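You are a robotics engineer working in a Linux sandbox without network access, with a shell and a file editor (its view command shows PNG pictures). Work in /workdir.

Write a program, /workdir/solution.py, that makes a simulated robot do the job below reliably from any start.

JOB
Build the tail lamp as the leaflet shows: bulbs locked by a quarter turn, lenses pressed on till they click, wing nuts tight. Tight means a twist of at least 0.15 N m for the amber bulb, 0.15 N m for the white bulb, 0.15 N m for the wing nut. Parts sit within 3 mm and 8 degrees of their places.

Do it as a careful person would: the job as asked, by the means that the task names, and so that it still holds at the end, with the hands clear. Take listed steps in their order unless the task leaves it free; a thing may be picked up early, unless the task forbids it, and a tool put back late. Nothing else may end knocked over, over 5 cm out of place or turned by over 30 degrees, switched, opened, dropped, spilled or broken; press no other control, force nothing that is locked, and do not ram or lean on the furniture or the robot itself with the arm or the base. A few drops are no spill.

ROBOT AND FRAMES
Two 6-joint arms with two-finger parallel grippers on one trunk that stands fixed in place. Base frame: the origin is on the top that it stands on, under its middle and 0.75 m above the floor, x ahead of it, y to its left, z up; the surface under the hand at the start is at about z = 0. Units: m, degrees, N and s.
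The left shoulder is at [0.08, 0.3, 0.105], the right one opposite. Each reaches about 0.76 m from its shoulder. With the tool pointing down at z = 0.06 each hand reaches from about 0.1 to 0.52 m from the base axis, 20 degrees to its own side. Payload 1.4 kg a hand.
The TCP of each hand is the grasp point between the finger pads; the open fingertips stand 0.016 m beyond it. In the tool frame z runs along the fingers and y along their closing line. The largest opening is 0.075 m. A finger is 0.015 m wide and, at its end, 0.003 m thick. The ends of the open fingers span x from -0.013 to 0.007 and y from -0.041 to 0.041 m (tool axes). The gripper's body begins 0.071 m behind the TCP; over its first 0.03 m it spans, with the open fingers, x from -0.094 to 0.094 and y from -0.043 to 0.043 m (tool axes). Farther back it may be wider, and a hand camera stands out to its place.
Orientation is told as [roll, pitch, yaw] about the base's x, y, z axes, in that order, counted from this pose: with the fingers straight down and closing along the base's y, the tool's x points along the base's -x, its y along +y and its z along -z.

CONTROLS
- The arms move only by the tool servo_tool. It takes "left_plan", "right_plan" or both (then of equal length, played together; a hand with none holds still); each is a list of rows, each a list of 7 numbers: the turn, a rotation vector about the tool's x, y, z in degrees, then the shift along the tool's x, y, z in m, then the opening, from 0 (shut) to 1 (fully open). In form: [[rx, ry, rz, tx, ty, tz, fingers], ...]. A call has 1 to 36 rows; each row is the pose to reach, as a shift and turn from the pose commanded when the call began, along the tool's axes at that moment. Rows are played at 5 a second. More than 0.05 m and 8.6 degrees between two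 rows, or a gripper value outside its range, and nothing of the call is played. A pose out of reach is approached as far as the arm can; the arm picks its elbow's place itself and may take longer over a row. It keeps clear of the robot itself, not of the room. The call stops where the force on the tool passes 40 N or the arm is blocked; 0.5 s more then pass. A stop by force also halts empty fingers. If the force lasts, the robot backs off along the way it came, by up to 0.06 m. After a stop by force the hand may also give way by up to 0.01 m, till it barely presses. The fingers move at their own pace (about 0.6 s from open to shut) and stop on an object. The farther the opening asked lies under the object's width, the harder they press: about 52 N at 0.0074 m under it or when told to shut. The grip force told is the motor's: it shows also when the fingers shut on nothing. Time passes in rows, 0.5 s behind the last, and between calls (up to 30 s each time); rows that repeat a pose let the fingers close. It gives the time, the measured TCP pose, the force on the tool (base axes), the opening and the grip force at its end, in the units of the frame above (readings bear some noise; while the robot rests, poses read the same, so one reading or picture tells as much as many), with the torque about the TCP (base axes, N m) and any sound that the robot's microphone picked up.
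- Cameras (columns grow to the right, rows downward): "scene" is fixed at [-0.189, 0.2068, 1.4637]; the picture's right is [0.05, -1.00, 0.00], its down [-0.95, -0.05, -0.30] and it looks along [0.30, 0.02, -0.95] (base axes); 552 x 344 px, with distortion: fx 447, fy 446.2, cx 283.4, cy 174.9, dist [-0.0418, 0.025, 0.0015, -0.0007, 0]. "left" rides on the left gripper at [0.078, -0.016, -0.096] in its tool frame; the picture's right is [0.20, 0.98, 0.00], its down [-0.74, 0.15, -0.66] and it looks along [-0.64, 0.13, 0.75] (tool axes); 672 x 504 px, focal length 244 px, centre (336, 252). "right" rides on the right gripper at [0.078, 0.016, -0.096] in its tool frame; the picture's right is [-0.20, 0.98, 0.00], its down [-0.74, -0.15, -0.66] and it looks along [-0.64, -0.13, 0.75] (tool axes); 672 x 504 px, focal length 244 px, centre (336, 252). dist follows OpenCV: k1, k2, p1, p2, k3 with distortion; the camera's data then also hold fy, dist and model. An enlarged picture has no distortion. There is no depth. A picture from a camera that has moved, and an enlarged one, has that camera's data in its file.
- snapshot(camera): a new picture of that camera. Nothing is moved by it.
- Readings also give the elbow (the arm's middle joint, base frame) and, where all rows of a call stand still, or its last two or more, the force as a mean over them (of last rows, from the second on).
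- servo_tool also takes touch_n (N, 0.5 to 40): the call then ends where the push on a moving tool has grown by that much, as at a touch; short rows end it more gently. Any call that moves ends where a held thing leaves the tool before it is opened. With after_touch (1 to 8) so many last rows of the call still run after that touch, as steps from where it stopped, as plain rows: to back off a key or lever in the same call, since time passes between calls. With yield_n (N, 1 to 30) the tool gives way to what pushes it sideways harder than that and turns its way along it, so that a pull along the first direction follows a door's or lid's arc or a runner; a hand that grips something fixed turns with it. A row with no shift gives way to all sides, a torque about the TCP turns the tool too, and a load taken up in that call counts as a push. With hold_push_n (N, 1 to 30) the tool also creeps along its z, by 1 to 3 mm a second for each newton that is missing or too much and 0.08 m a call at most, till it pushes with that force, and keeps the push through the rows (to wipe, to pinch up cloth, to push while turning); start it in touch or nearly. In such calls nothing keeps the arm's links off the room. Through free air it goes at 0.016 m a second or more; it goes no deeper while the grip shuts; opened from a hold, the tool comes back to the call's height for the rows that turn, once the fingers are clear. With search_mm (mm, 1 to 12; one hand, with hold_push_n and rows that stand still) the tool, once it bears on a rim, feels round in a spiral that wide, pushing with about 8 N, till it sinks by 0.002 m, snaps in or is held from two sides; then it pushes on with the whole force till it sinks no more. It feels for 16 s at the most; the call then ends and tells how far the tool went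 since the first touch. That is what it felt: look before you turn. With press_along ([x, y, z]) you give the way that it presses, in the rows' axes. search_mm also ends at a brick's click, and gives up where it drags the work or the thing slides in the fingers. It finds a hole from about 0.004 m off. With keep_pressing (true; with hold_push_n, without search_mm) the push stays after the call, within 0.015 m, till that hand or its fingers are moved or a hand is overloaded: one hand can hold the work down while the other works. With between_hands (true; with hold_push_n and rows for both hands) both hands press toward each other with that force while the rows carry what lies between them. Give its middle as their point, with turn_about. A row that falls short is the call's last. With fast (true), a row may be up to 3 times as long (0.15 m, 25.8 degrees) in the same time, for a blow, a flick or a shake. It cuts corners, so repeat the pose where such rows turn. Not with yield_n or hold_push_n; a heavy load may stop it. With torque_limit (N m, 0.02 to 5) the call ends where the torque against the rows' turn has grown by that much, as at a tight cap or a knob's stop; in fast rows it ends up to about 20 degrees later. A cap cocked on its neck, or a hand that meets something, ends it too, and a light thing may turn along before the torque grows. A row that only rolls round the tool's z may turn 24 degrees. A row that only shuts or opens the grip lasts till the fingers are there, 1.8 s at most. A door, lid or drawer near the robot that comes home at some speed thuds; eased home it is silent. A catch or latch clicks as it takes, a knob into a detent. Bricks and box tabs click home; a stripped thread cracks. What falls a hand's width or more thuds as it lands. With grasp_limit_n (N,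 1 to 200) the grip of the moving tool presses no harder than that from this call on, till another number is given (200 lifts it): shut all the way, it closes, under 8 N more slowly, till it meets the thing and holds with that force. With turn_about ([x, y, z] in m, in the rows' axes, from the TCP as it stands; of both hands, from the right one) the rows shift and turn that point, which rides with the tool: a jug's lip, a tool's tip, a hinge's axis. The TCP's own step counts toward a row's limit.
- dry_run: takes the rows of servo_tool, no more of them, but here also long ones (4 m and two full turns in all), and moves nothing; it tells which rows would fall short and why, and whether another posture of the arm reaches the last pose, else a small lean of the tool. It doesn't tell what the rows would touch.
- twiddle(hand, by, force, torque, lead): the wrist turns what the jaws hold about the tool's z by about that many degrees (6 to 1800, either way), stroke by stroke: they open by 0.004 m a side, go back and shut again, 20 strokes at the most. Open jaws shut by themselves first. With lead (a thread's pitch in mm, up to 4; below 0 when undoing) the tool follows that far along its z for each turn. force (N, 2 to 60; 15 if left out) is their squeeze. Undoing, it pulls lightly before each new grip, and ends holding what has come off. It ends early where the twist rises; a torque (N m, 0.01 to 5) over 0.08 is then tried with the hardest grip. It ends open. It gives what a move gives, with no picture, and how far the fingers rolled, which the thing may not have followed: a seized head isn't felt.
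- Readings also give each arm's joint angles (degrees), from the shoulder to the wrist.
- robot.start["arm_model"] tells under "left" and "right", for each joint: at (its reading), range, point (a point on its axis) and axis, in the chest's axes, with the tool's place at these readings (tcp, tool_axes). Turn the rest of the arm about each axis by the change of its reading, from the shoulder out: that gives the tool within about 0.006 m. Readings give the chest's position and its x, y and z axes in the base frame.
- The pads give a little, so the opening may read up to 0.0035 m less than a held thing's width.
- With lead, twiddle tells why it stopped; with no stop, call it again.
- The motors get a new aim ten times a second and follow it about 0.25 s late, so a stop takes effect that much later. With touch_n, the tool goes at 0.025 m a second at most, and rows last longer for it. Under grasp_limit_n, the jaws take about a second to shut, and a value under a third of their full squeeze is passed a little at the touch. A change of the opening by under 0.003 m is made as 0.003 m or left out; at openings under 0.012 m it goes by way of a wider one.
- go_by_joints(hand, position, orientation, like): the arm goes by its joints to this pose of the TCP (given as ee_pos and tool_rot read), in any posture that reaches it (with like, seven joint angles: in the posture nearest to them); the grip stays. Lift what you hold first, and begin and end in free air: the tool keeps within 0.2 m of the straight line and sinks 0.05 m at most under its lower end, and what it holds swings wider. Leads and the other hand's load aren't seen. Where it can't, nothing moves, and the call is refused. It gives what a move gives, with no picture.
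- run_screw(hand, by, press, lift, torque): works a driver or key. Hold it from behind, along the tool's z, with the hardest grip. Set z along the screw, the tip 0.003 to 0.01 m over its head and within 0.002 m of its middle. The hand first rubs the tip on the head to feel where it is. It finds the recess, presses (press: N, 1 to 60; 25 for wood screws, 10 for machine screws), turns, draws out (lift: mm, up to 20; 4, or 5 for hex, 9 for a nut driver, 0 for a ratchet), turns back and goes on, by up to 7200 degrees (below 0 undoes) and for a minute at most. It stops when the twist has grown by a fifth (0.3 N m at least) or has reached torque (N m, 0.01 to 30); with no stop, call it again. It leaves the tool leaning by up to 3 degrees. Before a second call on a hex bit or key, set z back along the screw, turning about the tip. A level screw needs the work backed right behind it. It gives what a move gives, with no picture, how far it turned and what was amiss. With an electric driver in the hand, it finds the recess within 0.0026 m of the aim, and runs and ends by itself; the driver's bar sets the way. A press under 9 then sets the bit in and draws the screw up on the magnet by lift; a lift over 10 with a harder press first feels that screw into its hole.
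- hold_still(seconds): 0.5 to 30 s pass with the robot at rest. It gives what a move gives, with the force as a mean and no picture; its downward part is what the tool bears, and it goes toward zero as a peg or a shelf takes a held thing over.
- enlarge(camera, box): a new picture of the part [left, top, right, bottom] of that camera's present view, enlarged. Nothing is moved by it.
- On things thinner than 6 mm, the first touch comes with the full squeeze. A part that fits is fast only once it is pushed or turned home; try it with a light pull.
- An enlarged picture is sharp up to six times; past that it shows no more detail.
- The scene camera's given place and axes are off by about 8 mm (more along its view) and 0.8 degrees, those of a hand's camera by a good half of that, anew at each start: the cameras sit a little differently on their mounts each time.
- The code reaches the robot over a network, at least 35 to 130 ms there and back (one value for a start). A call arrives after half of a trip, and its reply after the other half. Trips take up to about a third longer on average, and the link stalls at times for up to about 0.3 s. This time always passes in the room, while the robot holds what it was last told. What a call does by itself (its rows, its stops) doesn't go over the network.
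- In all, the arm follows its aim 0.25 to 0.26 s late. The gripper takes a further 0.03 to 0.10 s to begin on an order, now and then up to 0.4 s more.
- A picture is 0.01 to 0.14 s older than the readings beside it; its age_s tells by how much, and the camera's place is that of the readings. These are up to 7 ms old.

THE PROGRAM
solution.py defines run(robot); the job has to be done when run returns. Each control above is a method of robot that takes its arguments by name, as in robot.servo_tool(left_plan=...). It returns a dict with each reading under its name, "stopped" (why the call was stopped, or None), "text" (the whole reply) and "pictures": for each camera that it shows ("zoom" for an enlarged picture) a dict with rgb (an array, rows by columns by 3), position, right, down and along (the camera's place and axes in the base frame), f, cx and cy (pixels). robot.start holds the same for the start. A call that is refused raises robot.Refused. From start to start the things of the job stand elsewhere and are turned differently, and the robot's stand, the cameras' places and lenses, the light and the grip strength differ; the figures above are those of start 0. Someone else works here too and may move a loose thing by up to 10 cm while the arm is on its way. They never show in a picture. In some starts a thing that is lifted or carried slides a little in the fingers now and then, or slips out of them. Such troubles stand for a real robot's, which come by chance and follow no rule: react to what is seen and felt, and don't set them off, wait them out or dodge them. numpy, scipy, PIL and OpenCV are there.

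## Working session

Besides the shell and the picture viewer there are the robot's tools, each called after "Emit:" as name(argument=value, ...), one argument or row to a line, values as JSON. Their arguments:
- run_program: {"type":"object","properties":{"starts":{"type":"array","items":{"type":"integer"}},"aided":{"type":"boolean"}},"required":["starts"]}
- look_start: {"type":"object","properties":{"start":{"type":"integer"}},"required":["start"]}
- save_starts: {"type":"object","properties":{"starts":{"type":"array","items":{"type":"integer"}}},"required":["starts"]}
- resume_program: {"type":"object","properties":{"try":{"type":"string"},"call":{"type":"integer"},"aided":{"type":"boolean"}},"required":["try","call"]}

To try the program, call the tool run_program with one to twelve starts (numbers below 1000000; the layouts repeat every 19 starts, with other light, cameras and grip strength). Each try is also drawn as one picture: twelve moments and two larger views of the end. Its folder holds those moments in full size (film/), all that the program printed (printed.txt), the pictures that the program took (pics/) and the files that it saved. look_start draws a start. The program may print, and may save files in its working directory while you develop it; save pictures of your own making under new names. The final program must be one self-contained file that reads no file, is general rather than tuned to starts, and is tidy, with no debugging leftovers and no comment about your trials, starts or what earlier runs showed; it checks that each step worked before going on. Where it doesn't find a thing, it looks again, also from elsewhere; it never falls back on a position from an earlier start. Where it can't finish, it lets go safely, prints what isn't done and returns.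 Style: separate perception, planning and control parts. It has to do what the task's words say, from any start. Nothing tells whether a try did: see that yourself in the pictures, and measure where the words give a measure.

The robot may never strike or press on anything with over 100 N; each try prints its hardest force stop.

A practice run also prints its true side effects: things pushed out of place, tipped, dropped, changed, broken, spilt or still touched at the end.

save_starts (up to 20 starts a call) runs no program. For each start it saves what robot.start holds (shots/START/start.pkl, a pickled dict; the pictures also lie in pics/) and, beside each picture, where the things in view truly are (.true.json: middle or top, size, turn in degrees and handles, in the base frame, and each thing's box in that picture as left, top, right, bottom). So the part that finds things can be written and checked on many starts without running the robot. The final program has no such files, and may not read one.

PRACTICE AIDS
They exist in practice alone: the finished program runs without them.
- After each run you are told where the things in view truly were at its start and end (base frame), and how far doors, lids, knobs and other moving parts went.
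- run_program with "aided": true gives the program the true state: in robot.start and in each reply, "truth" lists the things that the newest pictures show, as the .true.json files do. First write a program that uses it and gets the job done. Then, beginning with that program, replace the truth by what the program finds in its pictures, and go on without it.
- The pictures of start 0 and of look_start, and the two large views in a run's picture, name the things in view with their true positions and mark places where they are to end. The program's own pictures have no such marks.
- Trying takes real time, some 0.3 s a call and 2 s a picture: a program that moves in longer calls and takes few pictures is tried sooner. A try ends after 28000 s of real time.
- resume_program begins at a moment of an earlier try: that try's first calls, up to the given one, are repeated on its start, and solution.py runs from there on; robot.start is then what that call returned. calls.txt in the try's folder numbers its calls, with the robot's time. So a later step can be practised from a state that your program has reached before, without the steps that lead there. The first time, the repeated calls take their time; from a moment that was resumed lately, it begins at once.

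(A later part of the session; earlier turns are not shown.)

```bash
cd /workdir; cat exp/h.py exp/y0.py exp/truthmap.py exp/init_truth.py mk.py build.py
```

```text
import pickle,time,io,base64,zlib,traceback,re
np.set_printoptions(precision=2,suppress=True,linewidth=200)
K6=np.array([57.3]*3+[1e3]*3)
OUT=open('out.txt','w')
class Tap:
    n=0;clock=0;last=None;use={}
    def __init__(s,robot): s.r=robot;s.start=robot.start;s.Refused=robot.Refused
    def __getattr__(s,name):
        f=getattr(s.r,name)
        def call(**kw):
            Tap.n+=1;t=time.time();r=f(**kw);u=Tap.use.setdefault(name,[0,0,0]);u[0]+=1;u[1]+=time.time()-t;u[2]+=min(30,r.get('clock',Tap.clock)-Tap.clock);Tap.clock=r.get('clock',Tap.clock);Tap.last=r
            extra=[l for l in r.get('text','').split('\n') if name not in('snapshot','enlarge') and l.strip() and not re.match(r'\s*(left|right|chest|clock|truth)',l)]
            if extra or r.get('stopped'): P('   <<',name,r.get('stopped'),' | '.join(extra)[:400])
            return r
        return call
def P(*a): print(f'{Tap.n:4d} {Tap.clock:6.1f}',*a,file=OUT,flush=True)
def D6(T,G=np.eye(4)): return difference(T,G)*K6
def _globals():
    g={}
    for k in KINDS.values():
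        g['k'+k.name]=k
        for i,gr in enumerate(k.grasps): g[f'g{k.name}{i}']=gr
    g['HOUSING']=HOUSING
    for c in(Calibration,Arm,Bench,Thing,Load,Block,Solid,Grasp): g['c'+c.__name__]=c
    return g
def dump(job,name):
    ids={id(v):k for k,v in _globals().items()};ids[id(job.robot)]='robot'
    class Pk(pickle.Pickler):
        def persistent_id(s,o): return ids.get(id(o))
    b=io.BytesIO();Pk(b).dump(dict(n=Tap.n,cal=job.calibration.__dict__,bench=job.bench.__dict__,arms={h:{k:v for k,v in a.__dict__.items() if k!='calibration'} for h,a in job.arms.items()},working=job.hands.working,more=getattr(job,'more',None)))
    open(f'ck_{Tap.n:04d}_{name}.bin','wb').write(zlib.compress(b.getvalue()));P('CHECKPOINT',name)
def restore(job,blob):
    g=_globals();g['robot']=job.robot
    class Up(pickle.Unpickler):
        def persistent_load(s,k): return g[k]
    d=Up(io.BytesIO(zlib.decompress(base64.b64decode(blob)))).load()
    Tap.n=d['n'];job.calibration.__dict__.update(d['cal']);job.bench.__dict__.update(d['bench']);job.hands.working=d['working'];job.more=d['more']
    for h,a in job.arms.items(): a.__dict__.update(d['arms'][h])
REC=[]
def skey(so):
    if so is HOUSING: return 'HOUSING'
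    if so is PALM: return 'PALM'
    for k,f in FINGERS.items():
        if so is f: return f'FINGERS[{k}]'
    for n,k in KINDS.items():
        if so is k.solids: return f'KINDS[{n!r}].solids'
        if so is k.standing_solids: return f'KINDS[{n!r}].standing_solids'
    return '[]'
_fit=fit_outline;DRAW=[True]
def fit_outline(views,T,solids,scene,steps,pivot=None,reaches=None,**kw):
    f=_fit(views,T,solids,scene,steps,pivot,reaches,**kw)
    if DRAW[0]:
        name='housing' if solids is HOUSING else next((k.name.replace(' ','_') for k in KINDS.values() if solids is k.solids or solids is k.standing_solids),'other')
        v=views[0];P('     fit',name,f.count,round(f.score,2),f.step*K6)
        REC.append(dict(n=Tap.n,name=name,jpg=cv2.imencode('.jpg',v.rgb.astype(np.uint8),[1,95])[1],f=v.focal,c=v.centre,cam=v.pose.copy(),grip=[(a,skey(b)) for a,b in v.gripper],T=T,solids=skey(solids),scene=[(a,skey(b)) for a,b in scene],steps=steps,pivot=pivot,out=f.pose,score=f.score))
        im=v.rgb.astype(np.uint8).copy();o=Outline(v,f.pose,solids,scene,4)
        if len(o.points):
            d,w=o.edges(4)
            for p,e,t in zip(o.pixels,d,w): cv2.circle(im,(int(p[0]*4),int(p[1]*4)),4,(0,0,255) if t>.3 and abs(e)<1.5 else (255,0,0),-1,shift=2)
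        cv2.imwrite(f'f{Tap.n:04d}_{name}.jpg',im[...,::-1],[1,88])
    return f
def trace(cls,*names):
    for name in names:
        def wrap_(f,name=name):
            def g(*a,**k):
                try: r=f(*a,**k)
                except Trouble as e: P('  !!',name,e);raise
                P('  ',name,r if isinstance(r,(bool,float,np.floating,np.bool_,str,tuple)) else '');return r
            return g
        setattr(cls,name,wrap_(getattr(cls,name)))
def state(arm,tag=''):
    P('  ST',tag,'tcp',arm.tool[:3,3]*1e3,'w',round(arm.width*1e3,1),'slack',arm.slack/DEG,'F',arm.force,'T',arm.torque,*(['load',D6(arm.tool@arm.load.pose)] if arm.load else []))
def shot(job,arm,around=None,reach=.06,tag='shot'):
    v=job.eyes.view(arm,around,reach);cv2.imwrite(f'f{Tap.n:04d}_{tag}.jpg',v.rgb.astype(np.uint8)[...,::-1],[1,90]);return v
def run(robot):
    job=Job(Tap(robot));job.more=None;t0=time.time();c0=time.process_time()
    try:
        if CK: restore(job,CK)
        experiment(job)
    except Exception: P(traceback.format_exc());print(traceback.format_exc()[-600:])
    P('END real',round(time.time()-t0),'cpu',round(time.process_time()-c0),{k:np.round(v).tolist() for k,v in Tap.use.items()});pickle.dump(REC,open('rec.pkl','wb'))
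trace(Hands,'take','close_on','sink','put_down');trace(Arm,'settle')
def sight(job,arm,at,reach=.06):
    job.eyes.anchor(arm,job.eyes.view(arm,at*(1,.6,0)+EZ*.03,.13));job.eyes.measure_load(arm);state(arm,'sight')
def line_up(job,arm,goal,mouth,hover,tol=.5*MM,heading=1*DEG,reach=.06,looks=3):
    load=arm.load;H=job.hands;at=apply(goal,load.part.kind.middle)+EZ*mouth/2
    def above(h):
        point=load.pose[:3,3];J=arm.jacobian(point)[:,1]
        return nudged(shifted(goal,EZ*mouth),J/J[5]*h)@inv(load.pose)
    H.travel_to(arm,shifted(goal@inv(load.pose),EZ*(mouth+hover)));sight(job,arm,at,reach)
    arm.glide(above(.004),.008,rest=2)
    for k in range(looks):
        sight(job,arm,at,reach);n=Tap.n
        arm.settle(above(.003),load.pose[:3,3],tol,heading=heading);state(arm,'settled')
        if Tap.n==n: break
def carry(job,part,goal):
    for k in range(4):
        hop=job.planner.route(part,goal);P('HOP',part.kind.name,hop.arm.side,hop.final,D6(hop.source@hop.grasp.tool,pose(axes=TOOL_DOWN)),D6(hop.target@hop.grasp.tool,pose(axes=TOOL_DOWN)))
        twin=inv(part.pose)@hop.source
        job.hands.look_at(hop.arm,part.middle,hop.arm.joints_for(hop.source@hop.grasp.tool))
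        job.eyes.measure(hop.arm,part,3*MM,3*DEG)
        job.hands.take(hop.arm,part,hop.grasp,part.pose@twin);state(hop.arm,'taken')
        if hop.final: return hop.arm,hop.target
        job.hands.put_down(hop.arm,hop.target)
def builtin(arm,rows=5,**kw):
    r=arm.robot.servo_tool(**{arm.side+'_plan':[[0,0,0,0,0,0,arm.opening/FULL_OPENING]]*rows},**kw);arm.read(r);arm.aim,arm.aim_known=arm.reading.copy(),False;return r
def height(arm): return (arm.tool@arm.load.pose)[2,3]
def insert(job,arm,goal,mouth,hover,forces,heading=1*DEG,reach=.06):
    pt=arm.load.pose[:3,3]
    for k in range(3):
        line_up(job,arm,goal,mouth,hover,tol=.4*MM,heading=heading,reach=reach)
        job.hands.sink(arm,.007,pt);state(arm,'sunk')
        for f in forces:
            if height(arm)<goal[2,3]+mouth-.003: return True
            job.hands.push(arm,f,pt,.4);state(arm,f'push{f}')
        if height(arm)<goal[2,3]+mouth-.003: return True
        sight(job,arm,apply(goal,EZ*mouth),reach);arm.relax();job.hands.rise(arm,.012)
    raise Trouble('not in')
def check(job,arm,part,goal,reach=.06):
    v=job.eyes.view(arm,apply(goal,part.kind.middle),reach);part.pose=goal;job.eyes.anchor(arm,v)
    f=job.eyes.fit_part(arm,v,part,goal,freedom(1*DEG,1.5*MM));P('CHECK',part.kind.name,D6(f.pose,goal));part.fitted=True
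def nearest(job,kind,goal): return min(job.bench.loose(kind),key=lambda p:norm(p.pose[:3,3]-goal[:3,3]))
def tru(job,arm,name,near):
    r=arm.robot.snapshot(camera=arm.side);B=job.calibration.base
    os=[o for o in r.get('truth',[]) if name in o['name']]
    if not os: P('  TRUTH none');return
    o=min(os,key=lambda o:norm(apply(B,o['centre'])-near));P('  TRUTH',o['name'],apply(B,o['centre'])*1e3,'yaw',o['yaw'],'tilt',o['tilt'],o['foot_top_z'],'toolyaw',round(yaw_of(arm.tool@pose(axes=TOOL_DOWN))/DEG,1))
def twist(job,part,grasps,wanted,squeeze,lead,name,push=0):
    H=job.hands;arm,grasp,tools=job.planner.stroke(part,grasps,wanted);P('STROKE',arm.side,[g is grasp for g in grasps].index(True),len(tools)*7.5-7.5,round(yaw_of(tools[0]@pose(axes=TOOL_DOWN))/DEG))
    arm.opening=grasp.opening;H.travel_to(arm,shifted(tools[0],EZ*.015));job.eyes.anchor(arm,job.eyes.view(arm,part.pose[:3,3],.07))
    arm.glide(tools[0],.008);arm.settle(tools[0],tolerance=1*MM,tries=3);arm.grip(0,squeeze);state(arm,'gripped');tru(job,arm,name,part.middle)
    T0=arm.tool;ax=part.pose[:3,3]
    for k in range(1,len(tools)):
        if k%3 and k<len(tools)-1: continue
        a=k*7.5*DEG;arm.glide(nudged(pose(ax),np.r_[0,0,-a,0,0,-lead*a/2/np.pi-push])@pose(-ax)@T0,learn=False,rest=1);state(arm,'turn')
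        if np.abs(arm.slack[5])>2.6*DEG or arm.torque[2]>.4: break
    tru(job,arm,name,part.middle);done=difference(arm.tool,T0)[2]
    arm.relax();arm.grip(grasp.opening);H.rise(arm,.02);return done
def shapes(job,at,n,tag,reach=.05):
    for h,arm in job.arms.items():
        q=job.planner.outlooks(arm,at,(.06,.09),(0,.35,.7,-.3))
        if not len(q): continue
        pick=[0]
        while len(pick)<min(n,len(q)): pick.append(int(np.argmax(norm((q[:,None]-q[pick])*(1,1,1,1,1,.5)).min(1))))
        for qq in sorted(q[pick],key=lambda q:q[5]):
            job.hands.travel(arm,qq);job.eyes.anchor(arm,job.eyes.view(arm,EZ*.03,.13));v=job.eyes.view(arm,at,reach)
            REC.append(dict(n=Tap.n,name=tag,jpg=cv2.imencode('.jpg',v.rgb.astype(np.uint8),[1,97])[1],f=v.focal,c=v.centre,cam=v.pose.copy(),grip=[(a,skey(b)) for a,b in v.gripper],solids='[]',scene=[(a,skey(b)) for a,b in job.bench.scene()]))
KINDS={'lens seal':SEAL,'reflector':REFLECTOR,'wire guard':GUARD,'wing nut':NUT,**{k.name:k for k in(AMBER_BULB,WHITE_BULB,AMBER_LENS,RED_LENS,WHITE_LENS)}}
def things_from_truth(tr,H):
    out=[]
    for o in tr:
        T=inv(H)@flat(*o['centre'][:2],o['yaw']*DEG);k=KINDS.get(o['name'])
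        if k is None: out.append(Thing(T,blocks=[block(o['size'][0]/2,o['size'][1]/2,0,o['foot_top_z'][1])]));continue
        if k in(SEAL,GUARD): T=T@flat(0,0,np.pi/2)
        T=T@k.rests[0] if o['tilt']>45 else T@pose(EZ*max(0,o['foot_top_z'][0]))
        out.append(Thing(T,k))
    out.append(Thing(flat(.125,.115),blocks=[block(.03,.07,0,.004)]+[block(.034,.004,0,.012,y=y) for y in(-.054,.054)],solids=[Solid(slab(.03,.07,0,.004),'wood')]))
    out.append(Thing(flat(0,.295),blocks=[block(.078,.018,0,.016)],solids=[Solid(slab(.078,.018,0,.0155),'wood')]))
    out.append(Thing(flat(.174,0),blocks=[Block(pose(R0*.14+R1*.05,rot(EY*.47)),(.05,.29,.15)) for R0,R1 in[(rot(EY*.47)[:,2],rot(EY*.47)[:,0])]]))
    return out
def init_truth(job):
    tr=job.robot.start['truth'];se=[o for o in tr if o['name']=='lens seal'][0]
    H=flat(*se['centre'][:2],np.radians(se['yaw']+90))@pose((-.125,-.115,0));job.calibration.start_from(inv(H))
    job.bench.things+=things_from_truth(tr,H)
    for a in job.arms.values(): job.hands.park(a)
    for h,arm in job.arms.items():
        q=np.vstack([job.planner.outlooks(arm,np.array((0,y,.03)),(.11,.14,.2),(0,.35,.7)) for y in(-.06,.06)])
        pick=[0]
        while len(pick)<min(6,len(q)): pick.append(int(np.argmax(norm((q[:,None]-q[pick])*(1,1,1,1,1,.5)).min(1))))
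        for k,qq in enumerate(sorted(q[pick],key=lambda q:q[5])):
            job.hands.travel(arm,qq);job.eyes.anchor(arm,job.eyes.view(arm))
            if k==2: job.eyes.measure_fingertips(arm)
        for part in job.bench.things:
            if part.kind and min(SIDES,key=lambda k:norm(part.middle-job.calibration.foot(k)[:3,3]))==h and tilt_of(part.pose)>1 and job.hands.look_at(arm,part.middle):
                v=job.eyes.view(arm,part.middle,.04);DRAW[0]=False
                fs=[job.eyes.fit_part(arm,v,part,flat(*part.middle[:2],y)@flat(*-apply(part.kind.rests[0],part.kind.middle)[:2])@part.kind.rests[0],freedom((0,0,15*DEG),(.004,.004,0))) for y in np.arange(12)*30*DEG]
                DRAW[0]=True;part.pose=max(fs,key=lambda f:f.score).pose;P(part.kind.name,np.array([f.score for f in fs]))
                part.pose=job.eyes.fit_part(arm,v,part,part.pose,freedom((0,0,2*DEG),(.001,.001,0))).pose
"""python3 mk.py exp/x.py [runs/NNN_startS ckname]: builds the experiment, optionally with a checkpoint."""
import sys,glob,base64,build
ck=None
if len(sys.argv)>2:
    f=sorted(glob.glob(glob.glob(f'runs/{sys.argv[2]}*')[0]+f'/ck_*{sys.argv[3]}*.bin'))[-1];print(f);ck=base64.b64encode(open(f,'rb').read()).decode()
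s=build.build('exp/truthmap.py','exp/h.py','exp/init_truth.py','exp/y0.py',sys.argv[1])+f'\nCK={ck!r}\n'
compile(s,'solution.py','exec');open('solution.py','w').write(s)
import glob,sys
src=''.join(open(f).read() for f in sorted(glob.glob('/workdir/src/*.py')))
def build(*extra):
    return src+''.join('\n\n'+open('/workdir/'+e).read() for e in extra)
if __name__=='__main__':
    open('/workdir/solution.py','w').write(build(*sys.argv[1:]));compile(build(*sys.argv[1:]),'solution.py','exec')
```

```bash
cd /workdir; cat exp/s1.py sv.py t21.py lib.py exp/y11.py; ls runs/029*; ls tmp | head -50
```

```text
def experiment(job):
    DRAW[0]=False;V=[];t0=time.time();tr=list(job.robot.start.get('truth',[]))
    def keep(arm,tag):
        r=job.robot.snapshot(camera=arm.side);p=r['pictures'][arm.side]
        V.append(dict(tag=tag,side=arm.side,reading=arm.reading,aim=arm.aim,width=arm.width,jpg=cv2.imencode('.jpg',p['rgb'],[1,97])[1],f=p['f'],cx=p['cx'],cy=p['cy'],truth=r.get('truth',[]),other=job.planner.other(arm).reading))
    for a in job.arms.values():
        keep(a,'start');a.take_aim();a.follow([perch(0,.17,.195,15*DEG)])
    for h,arm in job.arms.items():
        o=1 if h=='left' else -1
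        for roll,swings in((90,(-55,-25,5,35,65,95)),(-90,(70,40,10,-20,-50))):
            for sw in swings:
                arm.follow([perch(o*sw*DEG,.17,.195,15*DEG,o*roll*DEG)],.045,8*DEG,rest=1);keep(arm,'sweep')
        arm.follow([perch(o*50*DEG,.17,.195,15*DEG)],.045,8*DEG)
        job.eyes.measure_fingertips(arm)
    pickle.dump(dict(views=V,truth=tr,tips=job.calibration.fingertips),open('survey.pkl','wb'));print('wall',round(t0)%10000,round(time.time())%10000,Tap.clock)
from lib import *
exec(open('/workdir/exp/truthmap.py').read())
FEET={"left": np.array((0.06, 0.3, 0)), "right": np.array((0.06, -0.3, 0))}
def survey(s):
    d=pickle.load(open(sorted(glob.glob(f'/workdir/runs/*_start{s}/survey.pkl'))[-1],'rb'))
    for v in d['views']: v['rgb']=cv2.imdecode(v['jpg'],1)
    th={}
    for o in d['truth']+[o for v in d['views'] for o in v['truth']]: th[(o['name'],tuple(o['centre']))]=o
    d['truth']=list(th.values());return d
def mkview(cal,v):
    m=cal.mount(v['side']);return View(v,cal.camera(v['side'],v['reading'],v['aim'])[0],[(inv(m)@T,so) for T,so in gripper_scene(v['width'])])
def calibrated(s,verbose=False):
    d=survey(s);cal=Calibration(FEET);H=truth_housing(d['truth']);cal.start_from(inv(H));cal.fingertips=d['tips'];cal.solve()
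    def seen(v):
        w=mkview(cal,v);return len(Outline(w,np.eye(4),HOUSING,[],5).points)
    for v in sorted(d['views'],key=seen,reverse=True):
        if seen(v)<60: continue
        w=mkview(cal,v);f=fit_outline([w],np.eye(4),HOUSING,[],1.3*cal.doubt(v['side'],v['reading'],v['aim']),w.pose[:3,3])
        if verbose: print(v['side'],f.count,round(f.score,2),f.step*K6)
        if f.score>.45 and f.count*f.score>50: cal.add_sighting(v['side'],v['reading'],v['aim'],inv(f.pose)@w.pose,f.information)
    return d,cal,H
from sv import *
import warnings;warnings.simplefilter('ignore')
ims=[]
for s in map(int,sys.argv[1:]):
    t=time.time();d,cal,H=calibrated(s,s==13);print(s,time.time()-t,len(cal.sightings),difference(cal.base,inv(H))*K6)
    xs,ys=np.arange(.35,-.35,-.002),np.arange(.55,-.65,-.002);P=np.stack(np.broadcast_arrays(xs[:,None],ys[None],.01),-1);L=[]
    for v in d['views']:
        w=mkview(cal,v);px,z=w.project(P);cov=w.cover(w.near_things(),8).astype(np.float32);ray=unit(P-w.pose[:3,3])
        ok=w.contains(px)&(z>.05)&(w.sample(cov,px)<.01)&(ray[...,2]<-.42);c=w.sample(w.rgb,px);c[~ok]=np.nan;L.append(c)
    M=np.nan_to_num(np.nanmedian(L,0)).astype(np.uint8)
    for o in d['truth']:
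        p=apply(inv(H),o['centre']);cv2.circle(M,(int((.55-p[1])/.002),int((.35-p[0])/.002)),1,(255,0,255),-1)
    ims.append(M)
grid(ims,2,sc=1.5)
import glob,pickle,json,time,sys
for _f in sorted(glob.glob('/workdir/src/*.py')): exec(compile(open(_f).read(),_f,'exec'))
from dev import start,truth,loadpic
from PIL import Image
np.set_printoptions(precision=2,suppress=True,linewidth=170)
K6=np.array([57.3]*3+[1e3]*3)
def draw(view,T,solids,scene=(),sc=1.5,reach=4,im=None):
    if im is None: im=cv2.resize(view.rgb.astype(np.uint8),None,fx=sc,fy=sc,interpolation=cv2.INTER_CUBIC)
    o=Outline(view,T,solids,scene,4)
    if len(o.points):
        d,w=o.edges(reach)
        for p,e,t in zip(o.pixels,d,w):
            q=(p+.5)*sc-.5
            cv2.circle(im,(int(q[0]*4),int(q[1]*4)),4,(0,0,255) if t>.3 and abs(e)<1.5 else (255,0,0),-1,shift=2)
    return im
def grid(ims,cols,out='/workdir/tmp/a.png',sc=1):
    h=max(i.shape[0] for i in ims);w=max(i.shape[1] for i in ims);rows=-(-len(ims)//cols);M=np.zeros((h*rows,w*cols,3),np.uint8)
    for k,i in enumerate(ims): M[k//cols*h:k//cols*h+i.shape[0],k%cols*w:k%cols*w+i.shape[1]]=i
    if sc!=1: M=cv2.resize(M,None,fx=sc,fy=sc,interpolation=cv2.INTER_AREA)
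    Image.fromarray(M).save(out)
def truth_housing(tr):
    s=[o for o in tr if o['name']=='lens seal'][0]
    return flat(*s['centre'][:2],np.radians(s['yaw']+90))@pose((-.125,-.115,0))
HUB=[pinch((0,0,.008),.003-abs(l)*2e-5,0,l,.013,.020) for l in range(-8,37,4)]
def stroke(job,part,grips,wanted,squeeze,pitch):
    H=job.hands;arm,tools=job.planner.stroke(part,grips,wanted);P('STROKE',arm.side,len(tools)*7.5-7.5,round(yaw_of(tools[0]@pose(axes=TOOL_DOWN))/DEG),'z',round(part.pose[2,3]*1e3,2))
    arm.opening=grips[0].opening;H.travel_to(arm,shifted(tools[0],EZ*.017));v=job.eyes.view(arm,part.middle,.07);job.eyes.anchor(arm,v)
    arm.glide(tools[0],.008);arm.settle(tools[0],tolerance=1.5*MM,heading=3*DEG,tries=2);arm.grip(0,squeeze);state(arm,'gripped')
    off=np.r_[0,0,0,(arm.tool-tools[0])[:3,3]];T0=arm.tool
    path=np.array([nudged(T,off-np.r_[0,0,0,0,0,pitch*k*7.5/360+.0005]) for k,T in enumerate(tools)][1:])
    try: arm.follow(arm.joints_for(path),learn=False,torque_limit=.25);stop=False
    except Interrupted as e: stop=True
    state(arm,'turned');tru(job,arm,'nut',part.middle)
    done=-((yaw_of(T0)-yaw_of(arm.tool)+.5)%(2*np.pi)-.5);part.pose=part.pose@flat(0,0,done,done/2/np.pi*pitch);P('DONE',done/DEG)
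    if stop:
        dump(job,'stop');T0=arm.tool;ax=part.pose[:3,3]
        for k in range(1,13):
            if k==7: arm.grip(0,200)
            arm.glide(nudged(pose(ax),np.r_[0,0,-k*3*DEG,0,0,0])@pose(-ax)@T0,learn=False,rest=2);state(arm,'more');tru(job,arm,'nut',ax)
            if arm.torque[2]>2.5: break
    arm.relax();arm.grip(grips[0].opening);H.rise(arm,.017);tru(job,arm,'nut',part.middle);return stop
def experiment(job):
    part=[t for t in job.bench.things if t.kind is NUT and t.fitted][0]
    for k in range(4):
        if stroke(job,part,HUB,180*DEG,30,.001): break
    dump(job,'tight')
runs/029_start0:
calls.txt
film
film.png
out.txt
pics
printed.txt
rec.pkl
solution.py
survey.pkl

runs/029_start12:
calls.txt
film
film.png
out.txt
pics
printed.txt
rec.pkl
solution.py
survey.pkl

runs/029_start13:
calls.txt
film
film.png
out.txt
pics
printed.txt
rec.pkl
solution.py
survey.pkl

runs/029_start2:
calls.txt
film
film.png
out.txt
pics
printed.txt
rec.pkl
solution.py
survey.pkl

runs/029_start6:
calls.txt
film
film.png
out.txt
pics
printed.txt
rec.pkl
solution.py
survey.pkl

runs/029_start9:
calls.txt
film
film.png
out.txt
pics
printed.txt
rec.pkl
solution.py
survey.pkl
S.pkl
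a.png
b.png
c.png
cal.pkl
d.png
keep.pkl
```

```bash
cd /workdir; python3 mk.py exp/s1.py; echo ok
```

```text
ok
```

Emit:
run_program(
  starts=[20,22,23,24,26,27,29,30,33,34,35,36],
  aided=true,
)

```text
start 20: the program ran to its end; ended at 68 s after 58 calls; force stops 0; side effects: none; picture: runs/030_start20/film.png
truly, at the start (base frame, m): lens seal middle [0.455, 0.095, 0.014], turned -90.0 degrees; reflector middle [0.107, -0.056, 0.007], turned -63.0 degrees; reflector middle [0.322, 0.381, 0.007], turned -118.0 degrees; reflector middle [0.207, 0.032, 0.007], turned 110.0 degrees; wire guard middle [0.421, -0.21, 0.032], turned -101.0 degrees; amber bulb middle [0.274, 0.275, 0.027], turned -90.0 degrees; white bulb middle [0.494, 0.259, 0.011], turned 89.0 degrees; amber lens middle [0.162, -0.299, 0.026], turned 66.0 degrees; red lens middle [0.433, -0.43, 0.026], turned 43.0 degrees; white lens middle [0.314, -0.313, 0.026], turned 123.0 degrees; slider block middle [0.42, -0.545, 0.009], turned -90.0 degrees; slider block middle [0.36, -0.545, 0.009], turned -90.0 degrees; tail lamp leaflet middle [0.599, -0.089, 0.133], turned -90.0 degrees; boot band middle [0.4, -0.645, 0.005], turned -90.0 degrees; rubber boot middle [0.28, -0.65, 0.025], turned -90.0 degrees
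truly, at the end (base frame, m): lens seal middle [0.455, 0.095, 0.014], turned -90.0 degrees; reflector middle [0.107, -0.056, 0.007], turned -63.0 degrees; reflector middle [0.322, 0.381, 0.007], turned -118.0 degrees; reflector middle [0.207, 0.032, 0.007], turned 110.0 degrees; wire guard middle [0.421, -0.21, 0.032], turned -101.0 degrees; amber bulb middle [0.274, 0.275, 0.027], turned -90.0 degrees; white bulb middle [0.221, 0.199, 0.011], turned -161.0 degrees; white bulb middle [0.494, 0.259, 0.011], turned 89.0 degrees; amber lens middle [0.162, -0.299, 0.026], turned 66.0 degrees; red lens middle [0.433, -0.43, 0.026], turned 43.0 degrees; white lens middle [0.314, -0.313, 0.026], turned 123.0 degrees; cross pin middle [0.281, -0.545, 0.015], turned -90.0 degrees; slider block middle [0.36, -0.545, 0.009], turned -90.0 degrees; rubber boot middle [0.28, -0.65, 0.025], turned -90.0 degrees; boot band middle [0.4, -0.645, 0.005], turned -90.0 degrees
wall 4765 4843 67.7

start 22: the program ran to its end; ended at 68 s after 58 calls; force stops 0; side effects: none; picture: runs/030_start22/film.png
truly, at the start (base frame, m): lens seal middle [0.455, 0.195, 0.014], turned -90.0 degrees; reflector middle [0.219, 0.283, 0.007], turned -137.0 degrees; reflector middle [0.386, 0.279, 0.007], turned 99.0 degrees; reflector middle [0.129, 0.121, 0.007], turned 43.0 degrees; wire guard middle [0.451, -0.15, 0.032], turned -106.0 degrees; amber bulb middle [0.252, 0.2, 0.011], turned -54.0 degrees; white bulb middle [0.387, 0.466, 0.011], turned 152.0 degrees; white bulb middle [0.549, 0.4, 0.011], turned 8.0 degrees; amber lens middle [0.144, -0.147, 0.026], turned 53.0 degrees; red lens middle [0.304, -0.352, 0.026], turned -9.0 degrees; white lens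 middle [0.255, -0.115, 0.026], turned -152.0 degrees; wing nut middle [0.209, 0.096, 0.007], turned 154.0 degrees; wing nut middle [0.126, -0.029, 0.007], turned 169.0 degrees; slider block middle [0.42, -0.445, 0.009], turned -90.0 degrees; slider block middle [0.36, -0.445, 0.009], turned -90.0 degrees; cross pin middle [0.281, -0.445, 0.015], turned -90.0 degrees
truly, at the end (base frame, m): lens seal middle [0.455, 0.195, 0.014], turned -90.0 degrees; reflector middle [0.219, 0.283, 0.007], turned -137.0 degrees; reflector middle [0.386, 0.279, 0.007], turned 99.0 degrees; reflector middle [0.129, 0.121, 0.007], turned 43.0 degrees; wire guard middle [0.451, -0.15, 0.032], turned -106.0 degrees; amber bulb middle [0.252, 0.2, 0.011], turned -54.0 degrees; white bulb middle [0.387, 0.466, 0.011], turned 152.0 degrees; white bulb middle [0.549, 0.4, 0.011], turned 8.0 degrees; red lens middle [0.304, -0.352, 0.026], turned -9.0 degrees; white lens middle [0.255, -0.115, 0.026], turned -152.0 degrees; wing nut middle [0.209, 0.096, 0.007], turned 154.0 degrees; wing nut middle [0.126, -0.029, 0.007], turned 169.0 degrees; cross pin middle [0.281, -0.445, 0.015], turned -90.0 degrees; rubber boot middle [0.28, -0.55, 0.025], turned -90.0 degrees; slider block middle [0.36, -0.445, 0.009], turned -90.0 degrees; slider block middle [0.42, -0.445, 0.009], turned -90.0 degrees
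wall 4803 4873 68.3

start 23: the program ran to its end; ended at 68 s after 58 calls; force stops 0; side effects: none; picture: runs/030_start23/film.png
truly, at the start (base frame, m): lens seal middle [0.455, 0.195, 0.014], turned -90.0 degrees; reflector middle [0.376, 0.28, 0.007], turned 146.0 degrees; reflector middle [0.111, 0.023, 0.007], turned 127.0 degrees; reflector middle [0.169, 0.102, 0.007], turned 70.0 degrees; wire guard middle [0.445, -0.063, 0.032], turned -96.0 degrees; amber bulb middle [0.193, 0.227, 0.011], turned 152.0 degrees; white bulb middle [0.33, 0.375, 0.027], turned -90.0 degrees; white bulb middle [0.441, 0.396, 0.011], turned 93.0 degrees; amber lens middle [0.231, -0.156, 0.026], turned 92.0 degrees; red lens middle [0.44, -0.288, 0.026], turned -5.0 degrees; white lens middle [0.342, -0.177, 0.026], turned -115.0 degrees; wing nut middle [0.226, -0.054, 0.007], turned -28.0 degrees; wing nut middle [0.153, -0.153, 0.007], turned -46.0 degrees; slider block middle [0.42, -0.445, 0.009], turned -90.0 degrees; slider block middle [0.36, -0.445, 0.009], turned -90.0 degrees; cross pin middle [0.281, -0.445, 0.015], turned -90.0 degrees
truly, at the end (base frame, m): lens seal middle [0.455, 0.195, 0.014], turned -90.0 degrees; reflector middle [0.376, 0.28, 0.007], turned 146.0 degrees; reflector middle [0.111, 0.023, 0.007], turned 127.0 degrees; reflector middle [0.169, 0.102, 0.007], turned 70.0 degrees; wire guard middle [0.445, -0.063, 0.032], turned -96.0 degrees; amber bulb middle [0.193, 0.227, 0.011], turned 152.0 degrees; white bulb middle [0.33, 0.375, 0.027], turned -90.0 degrees; white bulb middle [0.441, 0.396, 0.011], turned 93.0 degrees; red lens middle [0.44, -0.288, 0.026], turned -5.0 degrees; white lens middle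 [0.342, -0.177, 0.026], turned -115.0 degrees; wing nut middle [0.226, -0.054, 0.007], turned -28.0 degrees; cross pin middle [0.281, -0.445, 0.015], turned -90.0 degrees; rubber boot middle [0.28, -0.55, 0.025], turned -90.0 degrees; slider block middle [0.36, -0.445, 0.009], turned -90.0 degrees; slider block middle [0.42, -0.445, 0.009], turned -90.0 degrees; boot band middle [0.4, -0.545, 0.005], turned -90.0 degrees
wall 4765 4839 68.2

start 24: the program ran to its end; ended at 69 s after 58 calls; force stops 0; side effects: none; picture: runs/030_start24/film.png
truly, at the start (base frame, m): lens seal middle [0.454, 0.209, 0.014], turned -91.0 degrees; reflector middle [0.165, 0.123, 0.007], turned 87.0 degrees; reflector middle [0.321, 0.507, 0.007], turned 5.0 degrees; reflector middle [0.242, 0.158, 0.007], turned 99.0 degrees; wire guard middle [0.499, -0.256, 0.032], turned -96.0 degrees; amber bulb middle [0.201, 0.439, 0.011], turned 83.0 degrees; white bulb middle [0.331, 0.327, 0.011], turned -69.0 degrees; white bulb middle [0.412, 0.445, 0.011], turned -20.0 degrees; amber lens middle [0.106, -0.08, 0.026], turned 150.0 degrees; red lens middle [0.267, -0.345, 0.026], turned -17.0 degrees; white lens middle [0.335, -0.126, 0.026], turned -98.0 degrees; wing nut middle [0.238, 0.017, 0.007], turned 139.0 degrees; wing nut middle [0.184, 0.039, 0.007], turned -133.0 degrees; slider block middle [0.42, -0.445, 0.009], turned -90.0 degrees; slider block middle [0.36, -0.445, 0.009], turned -90.0 degrees; cross pin middle [0.281, -0.445, 0.015], turned -90.0 degrees
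truly, at the end (base frame, m): lens seal middle [0.454, 0.209, 0.014], turned -91.0 degrees; reflector middle [0.165, 0.123, 0.007], turned 87.0 degrees; reflector middle [0.321, 0.507, 0.007], turned 5.0 degrees; reflector middle [0.242, 0.158, 0.007], turned 99.0 degrees; wire guard middle [0.499, -0.256, 0.032], turned -96.0 degrees; amber bulb middle [0.201, 0.439, 0.011], turned 83.0 degrees; white bulb middle [0.331, 0.327, 0.011], turned -69.0 degrees; white bulb middle [0.412, 0.445, 0.011], turned -20.0 degrees; red lens middle [0.267, -0.345, 0.026], turned -17.0 degrees; white lens middle [0.335, -0.126, 0.026], turned -98.0 degrees; wing nut middle [0.238, 0.017, 0.007], turned 139.0 degrees; wing nut middle [0.184, 0.039, 0.007], turned -133.0 degrees; cross pin middle [0.281, -0.445, 0.015], turned -90.0 degrees; rubber boot middle [0.28, -0.55, 0.025], turned -90.0 degrees; slider block middle [0.36, -0.445, 0.009], turned -90.0 degrees; slider block middle [0.42, -0.445, 0.009], turned -90.0 degrees
wall 4780 4858 68.8

start 26: the program ran to its end; ended at 68 s after 58 calls; force stops 0; side effects: none; picture: runs/030_start26/film.png
truly, at the start (base frame, m): lens seal middle [0.455, 0.195, 0.014], turned -90.0 degrees; reflector middle [0.116, 0.034, 0.007], turned 160.0 degrees; reflector middle [0.447, 0.422, 0.007], turned 177.0 degrees; reflector middle [0.231, 0.116, 0.007], turned -135.0 degrees; wire guard middle [0.445, -0.126, 0.032], turned -96.0 degrees; amber bulb middle [0.182, 0.231, 0.011], turned 108.0 degrees; white bulb middle [0.189, 0.436, 0.011], turned -171.0 degrees; white bulb middle [0.329, 0.272, 0.011], turned -81.0 degrees; amber lens middle [0.075, -0.112, 0.026], turned 111.0 degrees; red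 lens middle [0.339, -0.215, 0.026], turned -20.0 degrees; white lens middle [0.193, -0.099, 0.026], turned -58.0 degrees; wing nut middle [0.198, 0.045, 0.007], turned 175.0 degrees; wing nut middle [0.178, -0.028, 0.007], turned 22.0 degrees; slider block middle [0.42, -0.445, 0.009], turned -90.0 degrees; slider block middle [0.36, -0.445, 0.009], turned -90.0 degrees; cross pin middle [0.281, -0.445, 0.015], turned -90.0 degrees
truly, at the end (base frame, m): lens seal middle [0.455, 0.195, 0.014], turned -90.0 degrees; reflector middle [0.116, 0.034, 0.007], turned 160.0 degrees; reflector middle [0.447, 0.422, 0.007], turned 177.0 degrees; reflector middle [0.231, 0.116, 0.007], turned -135.0 degrees; wire guard middle [0.445, -0.126, 0.032], turned -96.0 degrees; amber bulb middle [0.182, 0.231, 0.011], turned 108.0 degrees; white bulb middle [0.189, 0.436, 0.011], turned -171.0 degrees; white bulb middle [0.329, 0.272, 0.011], turned -81.0 degrees; amber lens middle [0.075, -0.112, 0.026], turned 111.0 degrees; red lens middle [0.339, -0.215, 0.026], turned -20.0 degrees; white lens middle [0.193, -0.099, 0.026], turned -58.0 degrees; wing nut middle [0.198, 0.045, 0.007], turned 175.0 degrees; wing nut middle [0.178, -0.028, 0.007], turned 22.0 degrees; cross pin middle [0.281, -0.445, 0.015], turned -90.0 degrees; rubber boot middle [0.28, -0.55, 0.025], turned -90.0 degrees; slider block middle [0.36, -0.445, 0.009], turned -90.0 degrees
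wall 4764 4838 67.6

start 27: the program ran to its end; ended at 70 s after 58 calls; force stops 0; side effects: none; picture: runs/030_start27/film.png
truly, at the start (base frame, m): lens seal middle [0.455, 0.095, 0.014], turned -90.0 degrees; reflector middle [0.436, 0.363, 0.007], turned 153.0 degrees; reflector middle [0.214, 0.102, 0.007], turned -19.0 degrees; reflector middle [0.216, -0.015, 0.007], turned 85.0 degrees; wire guard middle [0.43, -0.166, 0.032], turned -86.0 degrees; amber bulb middle [0.125, 0.237, 0.011], turned 166.0 degrees; white bulb middle [0.288, 0.33, 0.011], turned 77.0 degrees; white bulb middle [0.37, 0.239, 0.011], turned 92.0 degrees; amber lens middle [0.213, -0.44, 0.026], turned 136.0 degrees; red lens middle [0.407, -0.361, 0.026], turned -158.0 degrees; white lens middle [0.319, -0.26, 0.026], turned -32.0 degrees; wing nut middle [0.157, -0.087, 0.007], turned -161.0 degrees; wing nut middle [0.238, -0.072, 0.007], turned 19.0 degrees; slider block middle [0.42, -0.545, 0.009], turned -90.0 degrees; slider block middle [0.36, -0.545, 0.009], turned -90.0 degrees; cross pin middle [0.281, -0.545, 0.015], turned -90.0 degrees
truly, at the end (base frame, m): lens seal middle [0.455, 0.095, 0.014], turned -90.0 degrees; reflector middle [0.436, 0.363, 0.007], turned 153.0 degrees; reflector middle [0.214, 0.102, 0.007], turned -19.0 degrees; reflector middle [0.216, -0.015, 0.007], turned 85.0 degrees; wire guard middle [0.43, -0.166, 0.032], turned -86.0 degrees; amber bulb middle [0.125, 0.237, 0.011], turned 166.0 degrees; white bulb middle [0.288, 0.33, 0.011], turned 77.0 degrees; white bulb middle [0.37, 0.239, 0.011], turned 92.0 degrees; amber lens middle [0.213, -0.44, 0.026], turned 136.0 degrees; red lens middle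 [0.407, -0.361, 0.026], turned -158.0 degrees; white lens middle [0.319, -0.26, 0.026], turned -32.0 degrees; wing nut middle [0.238, -0.072, 0.007], turned 19.0 degrees; cross pin middle [0.281, -0.545, 0.015], turned -90.0 degrees; slider block middle [0.36, -0.545, 0.009], turned -90.0 degrees; rubber boot middle [0.28, -0.65, 0.025], turned -90.0 degrees; slider block middle [0.42, -0.545, 0.009], turned -90.0 degrees
wall 4793 4866 69.5

start 29: the program ran to its end; ended at 67 s after 58 calls; force stops 0; side effects: none; picture: runs/030_start29/film.png
truly, at the start (base frame, m): lens seal middle [0.455, -0.005, 0.014], turned -90.0 degrees; reflector middle [0.11, -0.025, 0.007], turned 73.0 degrees; reflector middle [0.462, 0.148, 0.007], turned 5.0 degrees; reflector middle [0.205, 0.067, 0.007], turned -129.0 degrees; wire guard middle [0.457, -0.313, 0.032], turned 99.0 degrees; amber bulb middle [0.348, 0.321, 0.011], turned 102.0 degrees; white bulb middle [0.334, 0.073, 0.011], turned -90.0 degrees; white bulb middle [0.413, 0.21, 0.011], turned -93.0 degrees; red lens middle [0.324, -0.44, 0.026], turned -126.0 degrees; white lens middle [0.357, -0.344, 0.026], turned -74.0 degrees; wing nut middle [0.231, -0.058, 0.007], turned 161.0 degrees; wing nut middle [0.144, -0.194, 0.007], turned 100.0 degrees; tail lamp leaflet middle [0.613, -0.058, 0.133], turned -89.0 degrees; slider block middle [0.42, -0.645, 0.009], turned -90.0 degrees; cross pin middle [0.281, -0.645, 0.015], turned -90.0 degrees
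truly, at the end (base frame, m): lens seal middle [0.455, -0.005, 0.014], turned -90.0 degrees; reflector middle [0.11, -0.025, 0.007], turned 73.0 degrees; reflector middle [0.462, 0.148, 0.007], turned 5.0 degrees; reflector middle [0.205, 0.067, 0.007], turned -129.0 degrees; wire guard middle [0.457, -0.313, 0.032], turned 99.0 degrees; amber bulb middle [0.348, 0.321, 0.011], turned 102.0 degrees; white bulb middle [0.334, 0.073, 0.011], turned -90.0 degrees; white bulb middle [0.413, 0.21, 0.011], turned -93.0 degrees; amber lens middle [0.13, -0.421, 0.026], turned -135.0 degrees; red lens middle [0.324, -0.44, 0.026], turned -126.0 degrees; white lens middle [0.357, -0.344, 0.026], turned -74.0 degrees; wing nut middle [0.231, -0.058, 0.007], turned 161.0 degrees; wing nut middle [0.144, -0.194, 0.007], turned 100.0 degrees; cross pin middle [0.281, -0.645, 0.015], turned -90.0 degrees; slider block middle [0.36, -0.645, 0.009], turned -90.0 degrees; pressure plate middle [0.265, 0.745, 0.01], turned -90.0 degrees
wall 4780 4855 67.2

start 30: the program ran to its end; ended at 69 s after 58 calls; force stops 0; side effects: none; picture: runs/030_start30/film.png
truly, at the start (base frame, m): lens seal middle [0.455, 0.195, 0.014], turned -90.0 degrees; reflector middle [0.326, 0.26, 0.007], turned 97.0 degrees; reflector middle [0.187, 0.14, 0.007], turned 63.0 degrees; wire guard middle [0.531, -0.208, 0.032], turned 168.0 degrees; amber bulb middle [0.138, 0.261, 0.011], turned 140.0 degrees; white bulb middle [0.307, 0.337, 0.011], turned -162.0 degrees; white bulb middle [0.36, 0.32, 0.011], turned -103.0 degrees; amber lens middle [0.22, -0.274, 0.026], turned -137.0 degrees; red lens middle [0.454, -0.337, 0.026], turned 20.0 degrees; white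 lens middle [0.245, -0.175, 0.026], turned -14.0 degrees; wing nut middle [0.201, 0.002, 0.007], turned -16.0 degrees; wing nut middle [0.218, -0.055, 0.007], turned -157.0 degrees; slider block middle [0.42, -0.445, 0.009], turned -90.0 degrees; slider block middle [0.36, -0.445, 0.009], turned -90.0 degrees; cross pin middle [0.281, -0.445, 0.015], turned -90.0 degrees; boot band middle [0.4, -0.545, 0.005], turned -90.0 degrees
truly, at the end (base frame, m): lens seal middle [0.455, 0.195, 0.014], turned -90.0 degrees; reflector middle [0.326, 0.26, 0.007], turned 97.0 degrees; reflector middle [0.229, 0.433, 0.007], turned 13.0 degrees; reflector middle [0.187, 0.14, 0.007], turned 63.0 degrees; wire guard middle [0.531, -0.208, 0.032], turned 168.0 degrees; amber bulb middle [0.138, 0.261, 0.011], turned 140.0 degrees; white bulb middle [0.307, 0.337, 0.011], turned -162.0 degrees; white bulb middle [0.36, 0.32, 0.011], turned -103.0 degrees; amber lens middle [0.22, -0.274, 0.026], turned -137.0 degrees; red lens middle [0.454, -0.337, 0.026], turned 20.0 degrees; white lens middle [0.245, -0.175, 0.026], turned -14.0 degrees; wing nut middle [0.201, 0.002, 0.007], turned -16.0 degrees; wing nut middle [0.218, -0.055, 0.007], turned -157.0 degrees; cross pin middle [0.281, -0.445, 0.015], turned -90.0 degrees; rubber boot middle [0.28, -0.55, 0.025], turned -90.0 degrees; slider block middle [0.36, -0.445, 0.009], turned -90.0 degrees
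wall 4805 4876 69.0

start 33: the program ran to its end; ended at 69 s after 58 calls; force stops 0; side effects: none; picture: runs/030_start33/film.png
truly, at the start (base frame, m): lens seal middle [0.455, 0.095, 0.014], turned -90.0 degrees; reflector middle [0.194, 0.026, 0.007], turned -50.0 degrees; reflector middle [0.46, 0.285, 0.007], turned -150.0 degrees; wire guard middle [0.436, -0.162, 0.032], turned -81.0 degrees; amber bulb middle [0.122, 0.036, 0.011], turned -65.0 degrees; white bulb middle [0.225, 0.117, 0.011], turned -138.0 degrees; white bulb middle [0.386, 0.275, 0.027], turned -90.0 degrees; amber lens middle [0.186, -0.291, 0.026], turned -136.0 degrees; red lens middle [0.35, -0.409, 0.026], turned -77.0 degrees; white lens middle [0.342, -0.247, 0.026], turned 85.0 degrees; wing nut middle [0.177, -0.109, 0.007], turned -136.0 degrees; wing nut middle [0.233, -0.088, 0.007], turned 167.0 degrees; slider block middle [0.42, -0.545, 0.009], turned -90.0 degrees; slider block middle [0.36, -0.545, 0.009], turned -90.0 degrees; tail lamp leaflet middle [0.605, -0.072, 0.133], turned -92.0 degrees; boot band middle [0.4, -0.645, 0.005], turned -90.0 degrees
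truly, at the end (base frame, m): lens seal middle [0.455, 0.095, 0.014], turned -90.0 degrees; reflector middle [0.194, 0.026, 0.007], turned -50.0 degrees; reflector middle [0.289, 0.192, 0.007], turned 96.0 degrees; reflector middle [0.46, 0.285, 0.007], turned -150.0 degrees; wire guard middle [0.436, -0.162, 0.032], turned -81.0 degrees; amber bulb middle [0.122, 0.036, 0.011], turned -65.0 degrees; white bulb middle [0.225, 0.117, 0.011], turned -138.0 degrees; white bulb middle [0.386, 0.275, 0.027], turned -90.0 degrees; amber lens middle [0.186, -0.291, 0.026], turned -136.0 degrees; red lens middle [0.35, -0.409, 0.026], turned -77.0 degrees; white lens middle [0.342, -0.247, 0.026], turned 85.0 degrees; wing nut middle [0.177, -0.109, 0.007], turned -136.0 degrees; wing nut middle [0.233, -0.088, 0.007], turned 167.0 degrees; cross pin middle [0.281, -0.545, 0.015], turned -90.0 degrees; slider block middle [0.36, -0.545, 0.009], turned -90.0 degrees; rubber boot middle [0.28, -0.65, 0.025], turned -90.0 degrees
wall 4773 4847 69.1

start 34: the program ran to its end; ended at 68 s after 58 calls; force stops 0; side effects: none; picture: runs/030_start34/film.png
truly, at the start (base frame, m): lens seal middle [0.455, 0.195, 0.014], turned -90.0 degrees; reflector middle [0.452, 0.335, 0.007], turned -126.0 degrees; reflector middle [0.128, 0.043, 0.007], turned -119.0 degrees; reflector middle [0.208, 0.145, 0.007], turned -7.0 degrees; wire guard middle [0.432, -0.105, 0.032], turned -94.0 degrees; amber bulb middle [0.286, 0.46, 0.011], turned 123.0 degrees; white bulb middle [0.342, 0.406, 0.011], turned 46.0 degrees; white bulb middle [0.412, 0.483, 0.011], turned 104.0 degrees; amber lens middle [0.155, -0.246, 0.026], turned 81.0 degrees; red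 lens middle [0.266, -0.242, 0.026], turned 73.0 degrees; white lens middle [0.227, -0.145, 0.026], turned -103.0 degrees; wing nut middle [0.239, -0.014, 0.007], turned 33.0 degrees; wing nut middle [0.175, -0.037, 0.007], turned 24.0 degrees; slider block middle [0.42, -0.445, 0.009], turned -90.0 degrees; slider block middle [0.36, -0.445, 0.009], turned -90.0 degrees; cross pin middle [0.281, -0.445, 0.015], turned -90.0 degrees
truly, at the end (base frame, m): lens seal middle [0.455, 0.195, 0.014], turned -90.0 degrees; reflector middle [0.452, 0.335, 0.007], turned -126.0 degrees; reflector middle [0.128, 0.043, 0.007], turned -119.0 degrees; reflector middle [0.208, 0.145, 0.007], turned -7.0 degrees; wire guard middle [0.432, -0.105, 0.032], turned -94.0 degrees; amber bulb middle [0.286, 0.46, 0.011], turned 123.0 degrees; white bulb middle [0.342, 0.406, 0.011], turned 46.0 degrees; white bulb middle [0.412, 0.483, 0.011], turned 104.0 degrees; red lens middle [0.266, -0.242, 0.026], turned 73.0 degrees; white lens middle [0.227, -0.145, 0.026], turned -103.0 degrees; wing nut middle [0.239, -0.014, 0.007], turned 33.0 degrees; wing nut middle [0.175, -0.037, 0.007], turned 24.0 degrees; cross pin middle [0.281, -0.445, 0.015], turned -90.0 degrees; rubber boot middle [0.28, -0.55, 0.025], turned -90.0 degrees; slider block middle [0.36, -0.445, 0.009], turned -90.0 degrees; slider block middle [0.42, -0.445, 0.009], turned -90.0 degrees
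wall 4804 4873 67.7

start 35: the program ran to its end; ended at 68 s after 58 calls; force stops 0; side effects: none; picture: runs/030_start35/film.png
truly, at the start (base frame, m): lens seal middle [0.455, -0.005, 0.014], turned -90.0 degrees; reflector middle [0.326, 0.099, 0.007], turned -63.0 degrees; reflector middle [0.219, -0.048, 0.007], turned -99.0 degrees; reflector middle [0.146, -0.012, 0.007], turned 31.0 degrees; wire guard middle [0.464, -0.269, 0.032], turned -91.0 degrees; white bulb middle [0.431, 0.292, 0.011], turned 30.0 degrees; amber lens middle [0.217, -0.477, 0.026], turned -94.0 degrees; red lens middle [0.387, -0.345, 0.026], turned -69.0 degrees; white lens middle [0.202, -0.322, 0.026], turned 1.0 degrees; tail lamp leaflet middle [0.603, -0.168, 0.133], turned -90.0 degrees; slider block middle [0.42, -0.645, 0.009], turned -90.0 degrees
truly, at the end (base frame, m): lens seal middle [0.455, -0.005, 0.014], turned -90.0 degrees; reflector middle [0.326, 0.099, 0.007], turned -63.0 degrees; reflector middle [0.219, -0.048, 0.007], turned -99.0 degrees; reflector middle [0.146, -0.012, 0.007], turned 31.0 degrees; wire guard middle [0.464, -0.269, 0.032], turned -91.0 degrees; amber bulb middle [0.262, 0.221, 0.011], turned 96.0 degrees; white bulb middle [0.431, 0.292, 0.011], turned 30.0 degrees; white bulb middle [0.522, 0.195, 0.011], turned 18.0 degrees; amber lens middle [0.217, -0.477, 0.026], turned -94.0 degrees; red lens middle [0.387, -0.345, 0.026], turned -69.0 degrees; white lens middle [0.202, -0.322, 0.026], turned 1.0 degrees; cross pin middle [0.281, -0.645, 0.015], turned -90.0 degrees; slider block middle [0.36, -0.645, 0.009], turned -90.0 degrees; rubber boot middle [0.28, -0.75, 0.025], turned -90.0 degrees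; pressure plate middle [0.265, 0.745, 0.01], turned -90.0 degrees; slider block middle [0.42, -0.645, 0.009], turned -90.0 degrees
wall 4765 4838 68.1

start 36: the program ran to its end; ended at 70 s after 58 calls; force stops 0; side effects: none; picture: runs/030_start36/film.png
truly, at the start (base frame, m): lens seal middle [0.455, 0.095, 0.014], turned -90.0 degrees; reflector middle [0.127, -0.094, 0.007], turned -162.0 degrees; reflector middle [0.479, 0.256, 0.007], turned -113.0 degrees; reflector middle [0.141, -0.012, 0.007], turned 15.0 degrees; wire guard middle [0.435, -0.196, 0.032], turned -86.0 degrees; amber bulb middle [0.243, 0.372, 0.011], turned 152.0 degrees; white bulb middle [0.322, 0.373, 0.011], turned 46.0 degrees; white bulb middle [0.398, 0.233, 0.011], turned -179.0 degrees; amber lens middle [0.305, -0.319, 0.026], turned -134.0 degrees; red lens middle [0.317, -0.466, 0.026], turned -62.0 degrees; white lens middle [0.194, -0.177, 0.026], turned -82.0 degrees; wing nut middle [0.254, -0.049, 0.009], turned -77.0 degrees; wing nut middle [0.209, -0.054, 0.007], turned 27.0 degrees; slider block middle [0.42, -0.545, 0.009], turned -90.0 degrees; slider block middle [0.36, -0.545, 0.009], turned -90.0 degrees; cross pin middle [0.281, -0.545, 0.015], turned -90.0 degrees
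truly, at the end (base frame, m): lens seal middle [0.455, 0.095, 0.014], turned -90.0 degrees; reflector middle [0.127, -0.094, 0.007], turned -162.0 degrees; reflector middle [0.479, 0.256, 0.007], turned -113.0 degrees; reflector middle [0.141, -0.012, 0.007], turned 15.0 degrees; wire guard middle [0.435, -0.196, 0.032], turned -86.0 degrees; amber bulb middle [0.243, 0.372, 0.011], turned 152.0 degrees; white bulb middle [0.322, 0.373, 0.011], turned 46.0 degrees; white bulb middle [0.398, 0.233, 0.011], turned -179.0 degrees; amber lens middle [0.305, -0.319, 0.026], turned -134.0 degrees; red lens middle [0.317, -0.466, 0.026], turned -62.0 degrees; white lens middle [0.194, -0.177, 0.026], turned -82.0 degrees; wing nut middle [0.254, -0.049, 0.009], turned -77.0 degrees; wing nut middle [0.209, -0.054, 0.007], turned 27.0 degrees; cross pin middle [0.281, -0.545, 0.015], turned -90.0 degrees; slider block middle [0.36, -0.545, 0.009], turned -90.0 degrees; rubber boot middle [0.28, -0.65, 0.025], turned -90.0 degrees
wall 4782 4862 70.2
```

```bash
cd /workdir
python3 t21.py 20 29 30 35
```

```text
20 0.7711901664733887 13 [ 0.    0.    0.51  2.44 -1.78  0.  ]
29 0.7295341491699219 12 [ 0.    0.    0.66 -6.51 -2.22  0.  ]
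30 0.6129024028778076 11 [ 0.    0.   -0.3   5.27  0.5   0.  ]
35 0.6352448463439941 11 [ 0.    0.    0.04 -1.88  0.12  0.  ]
```

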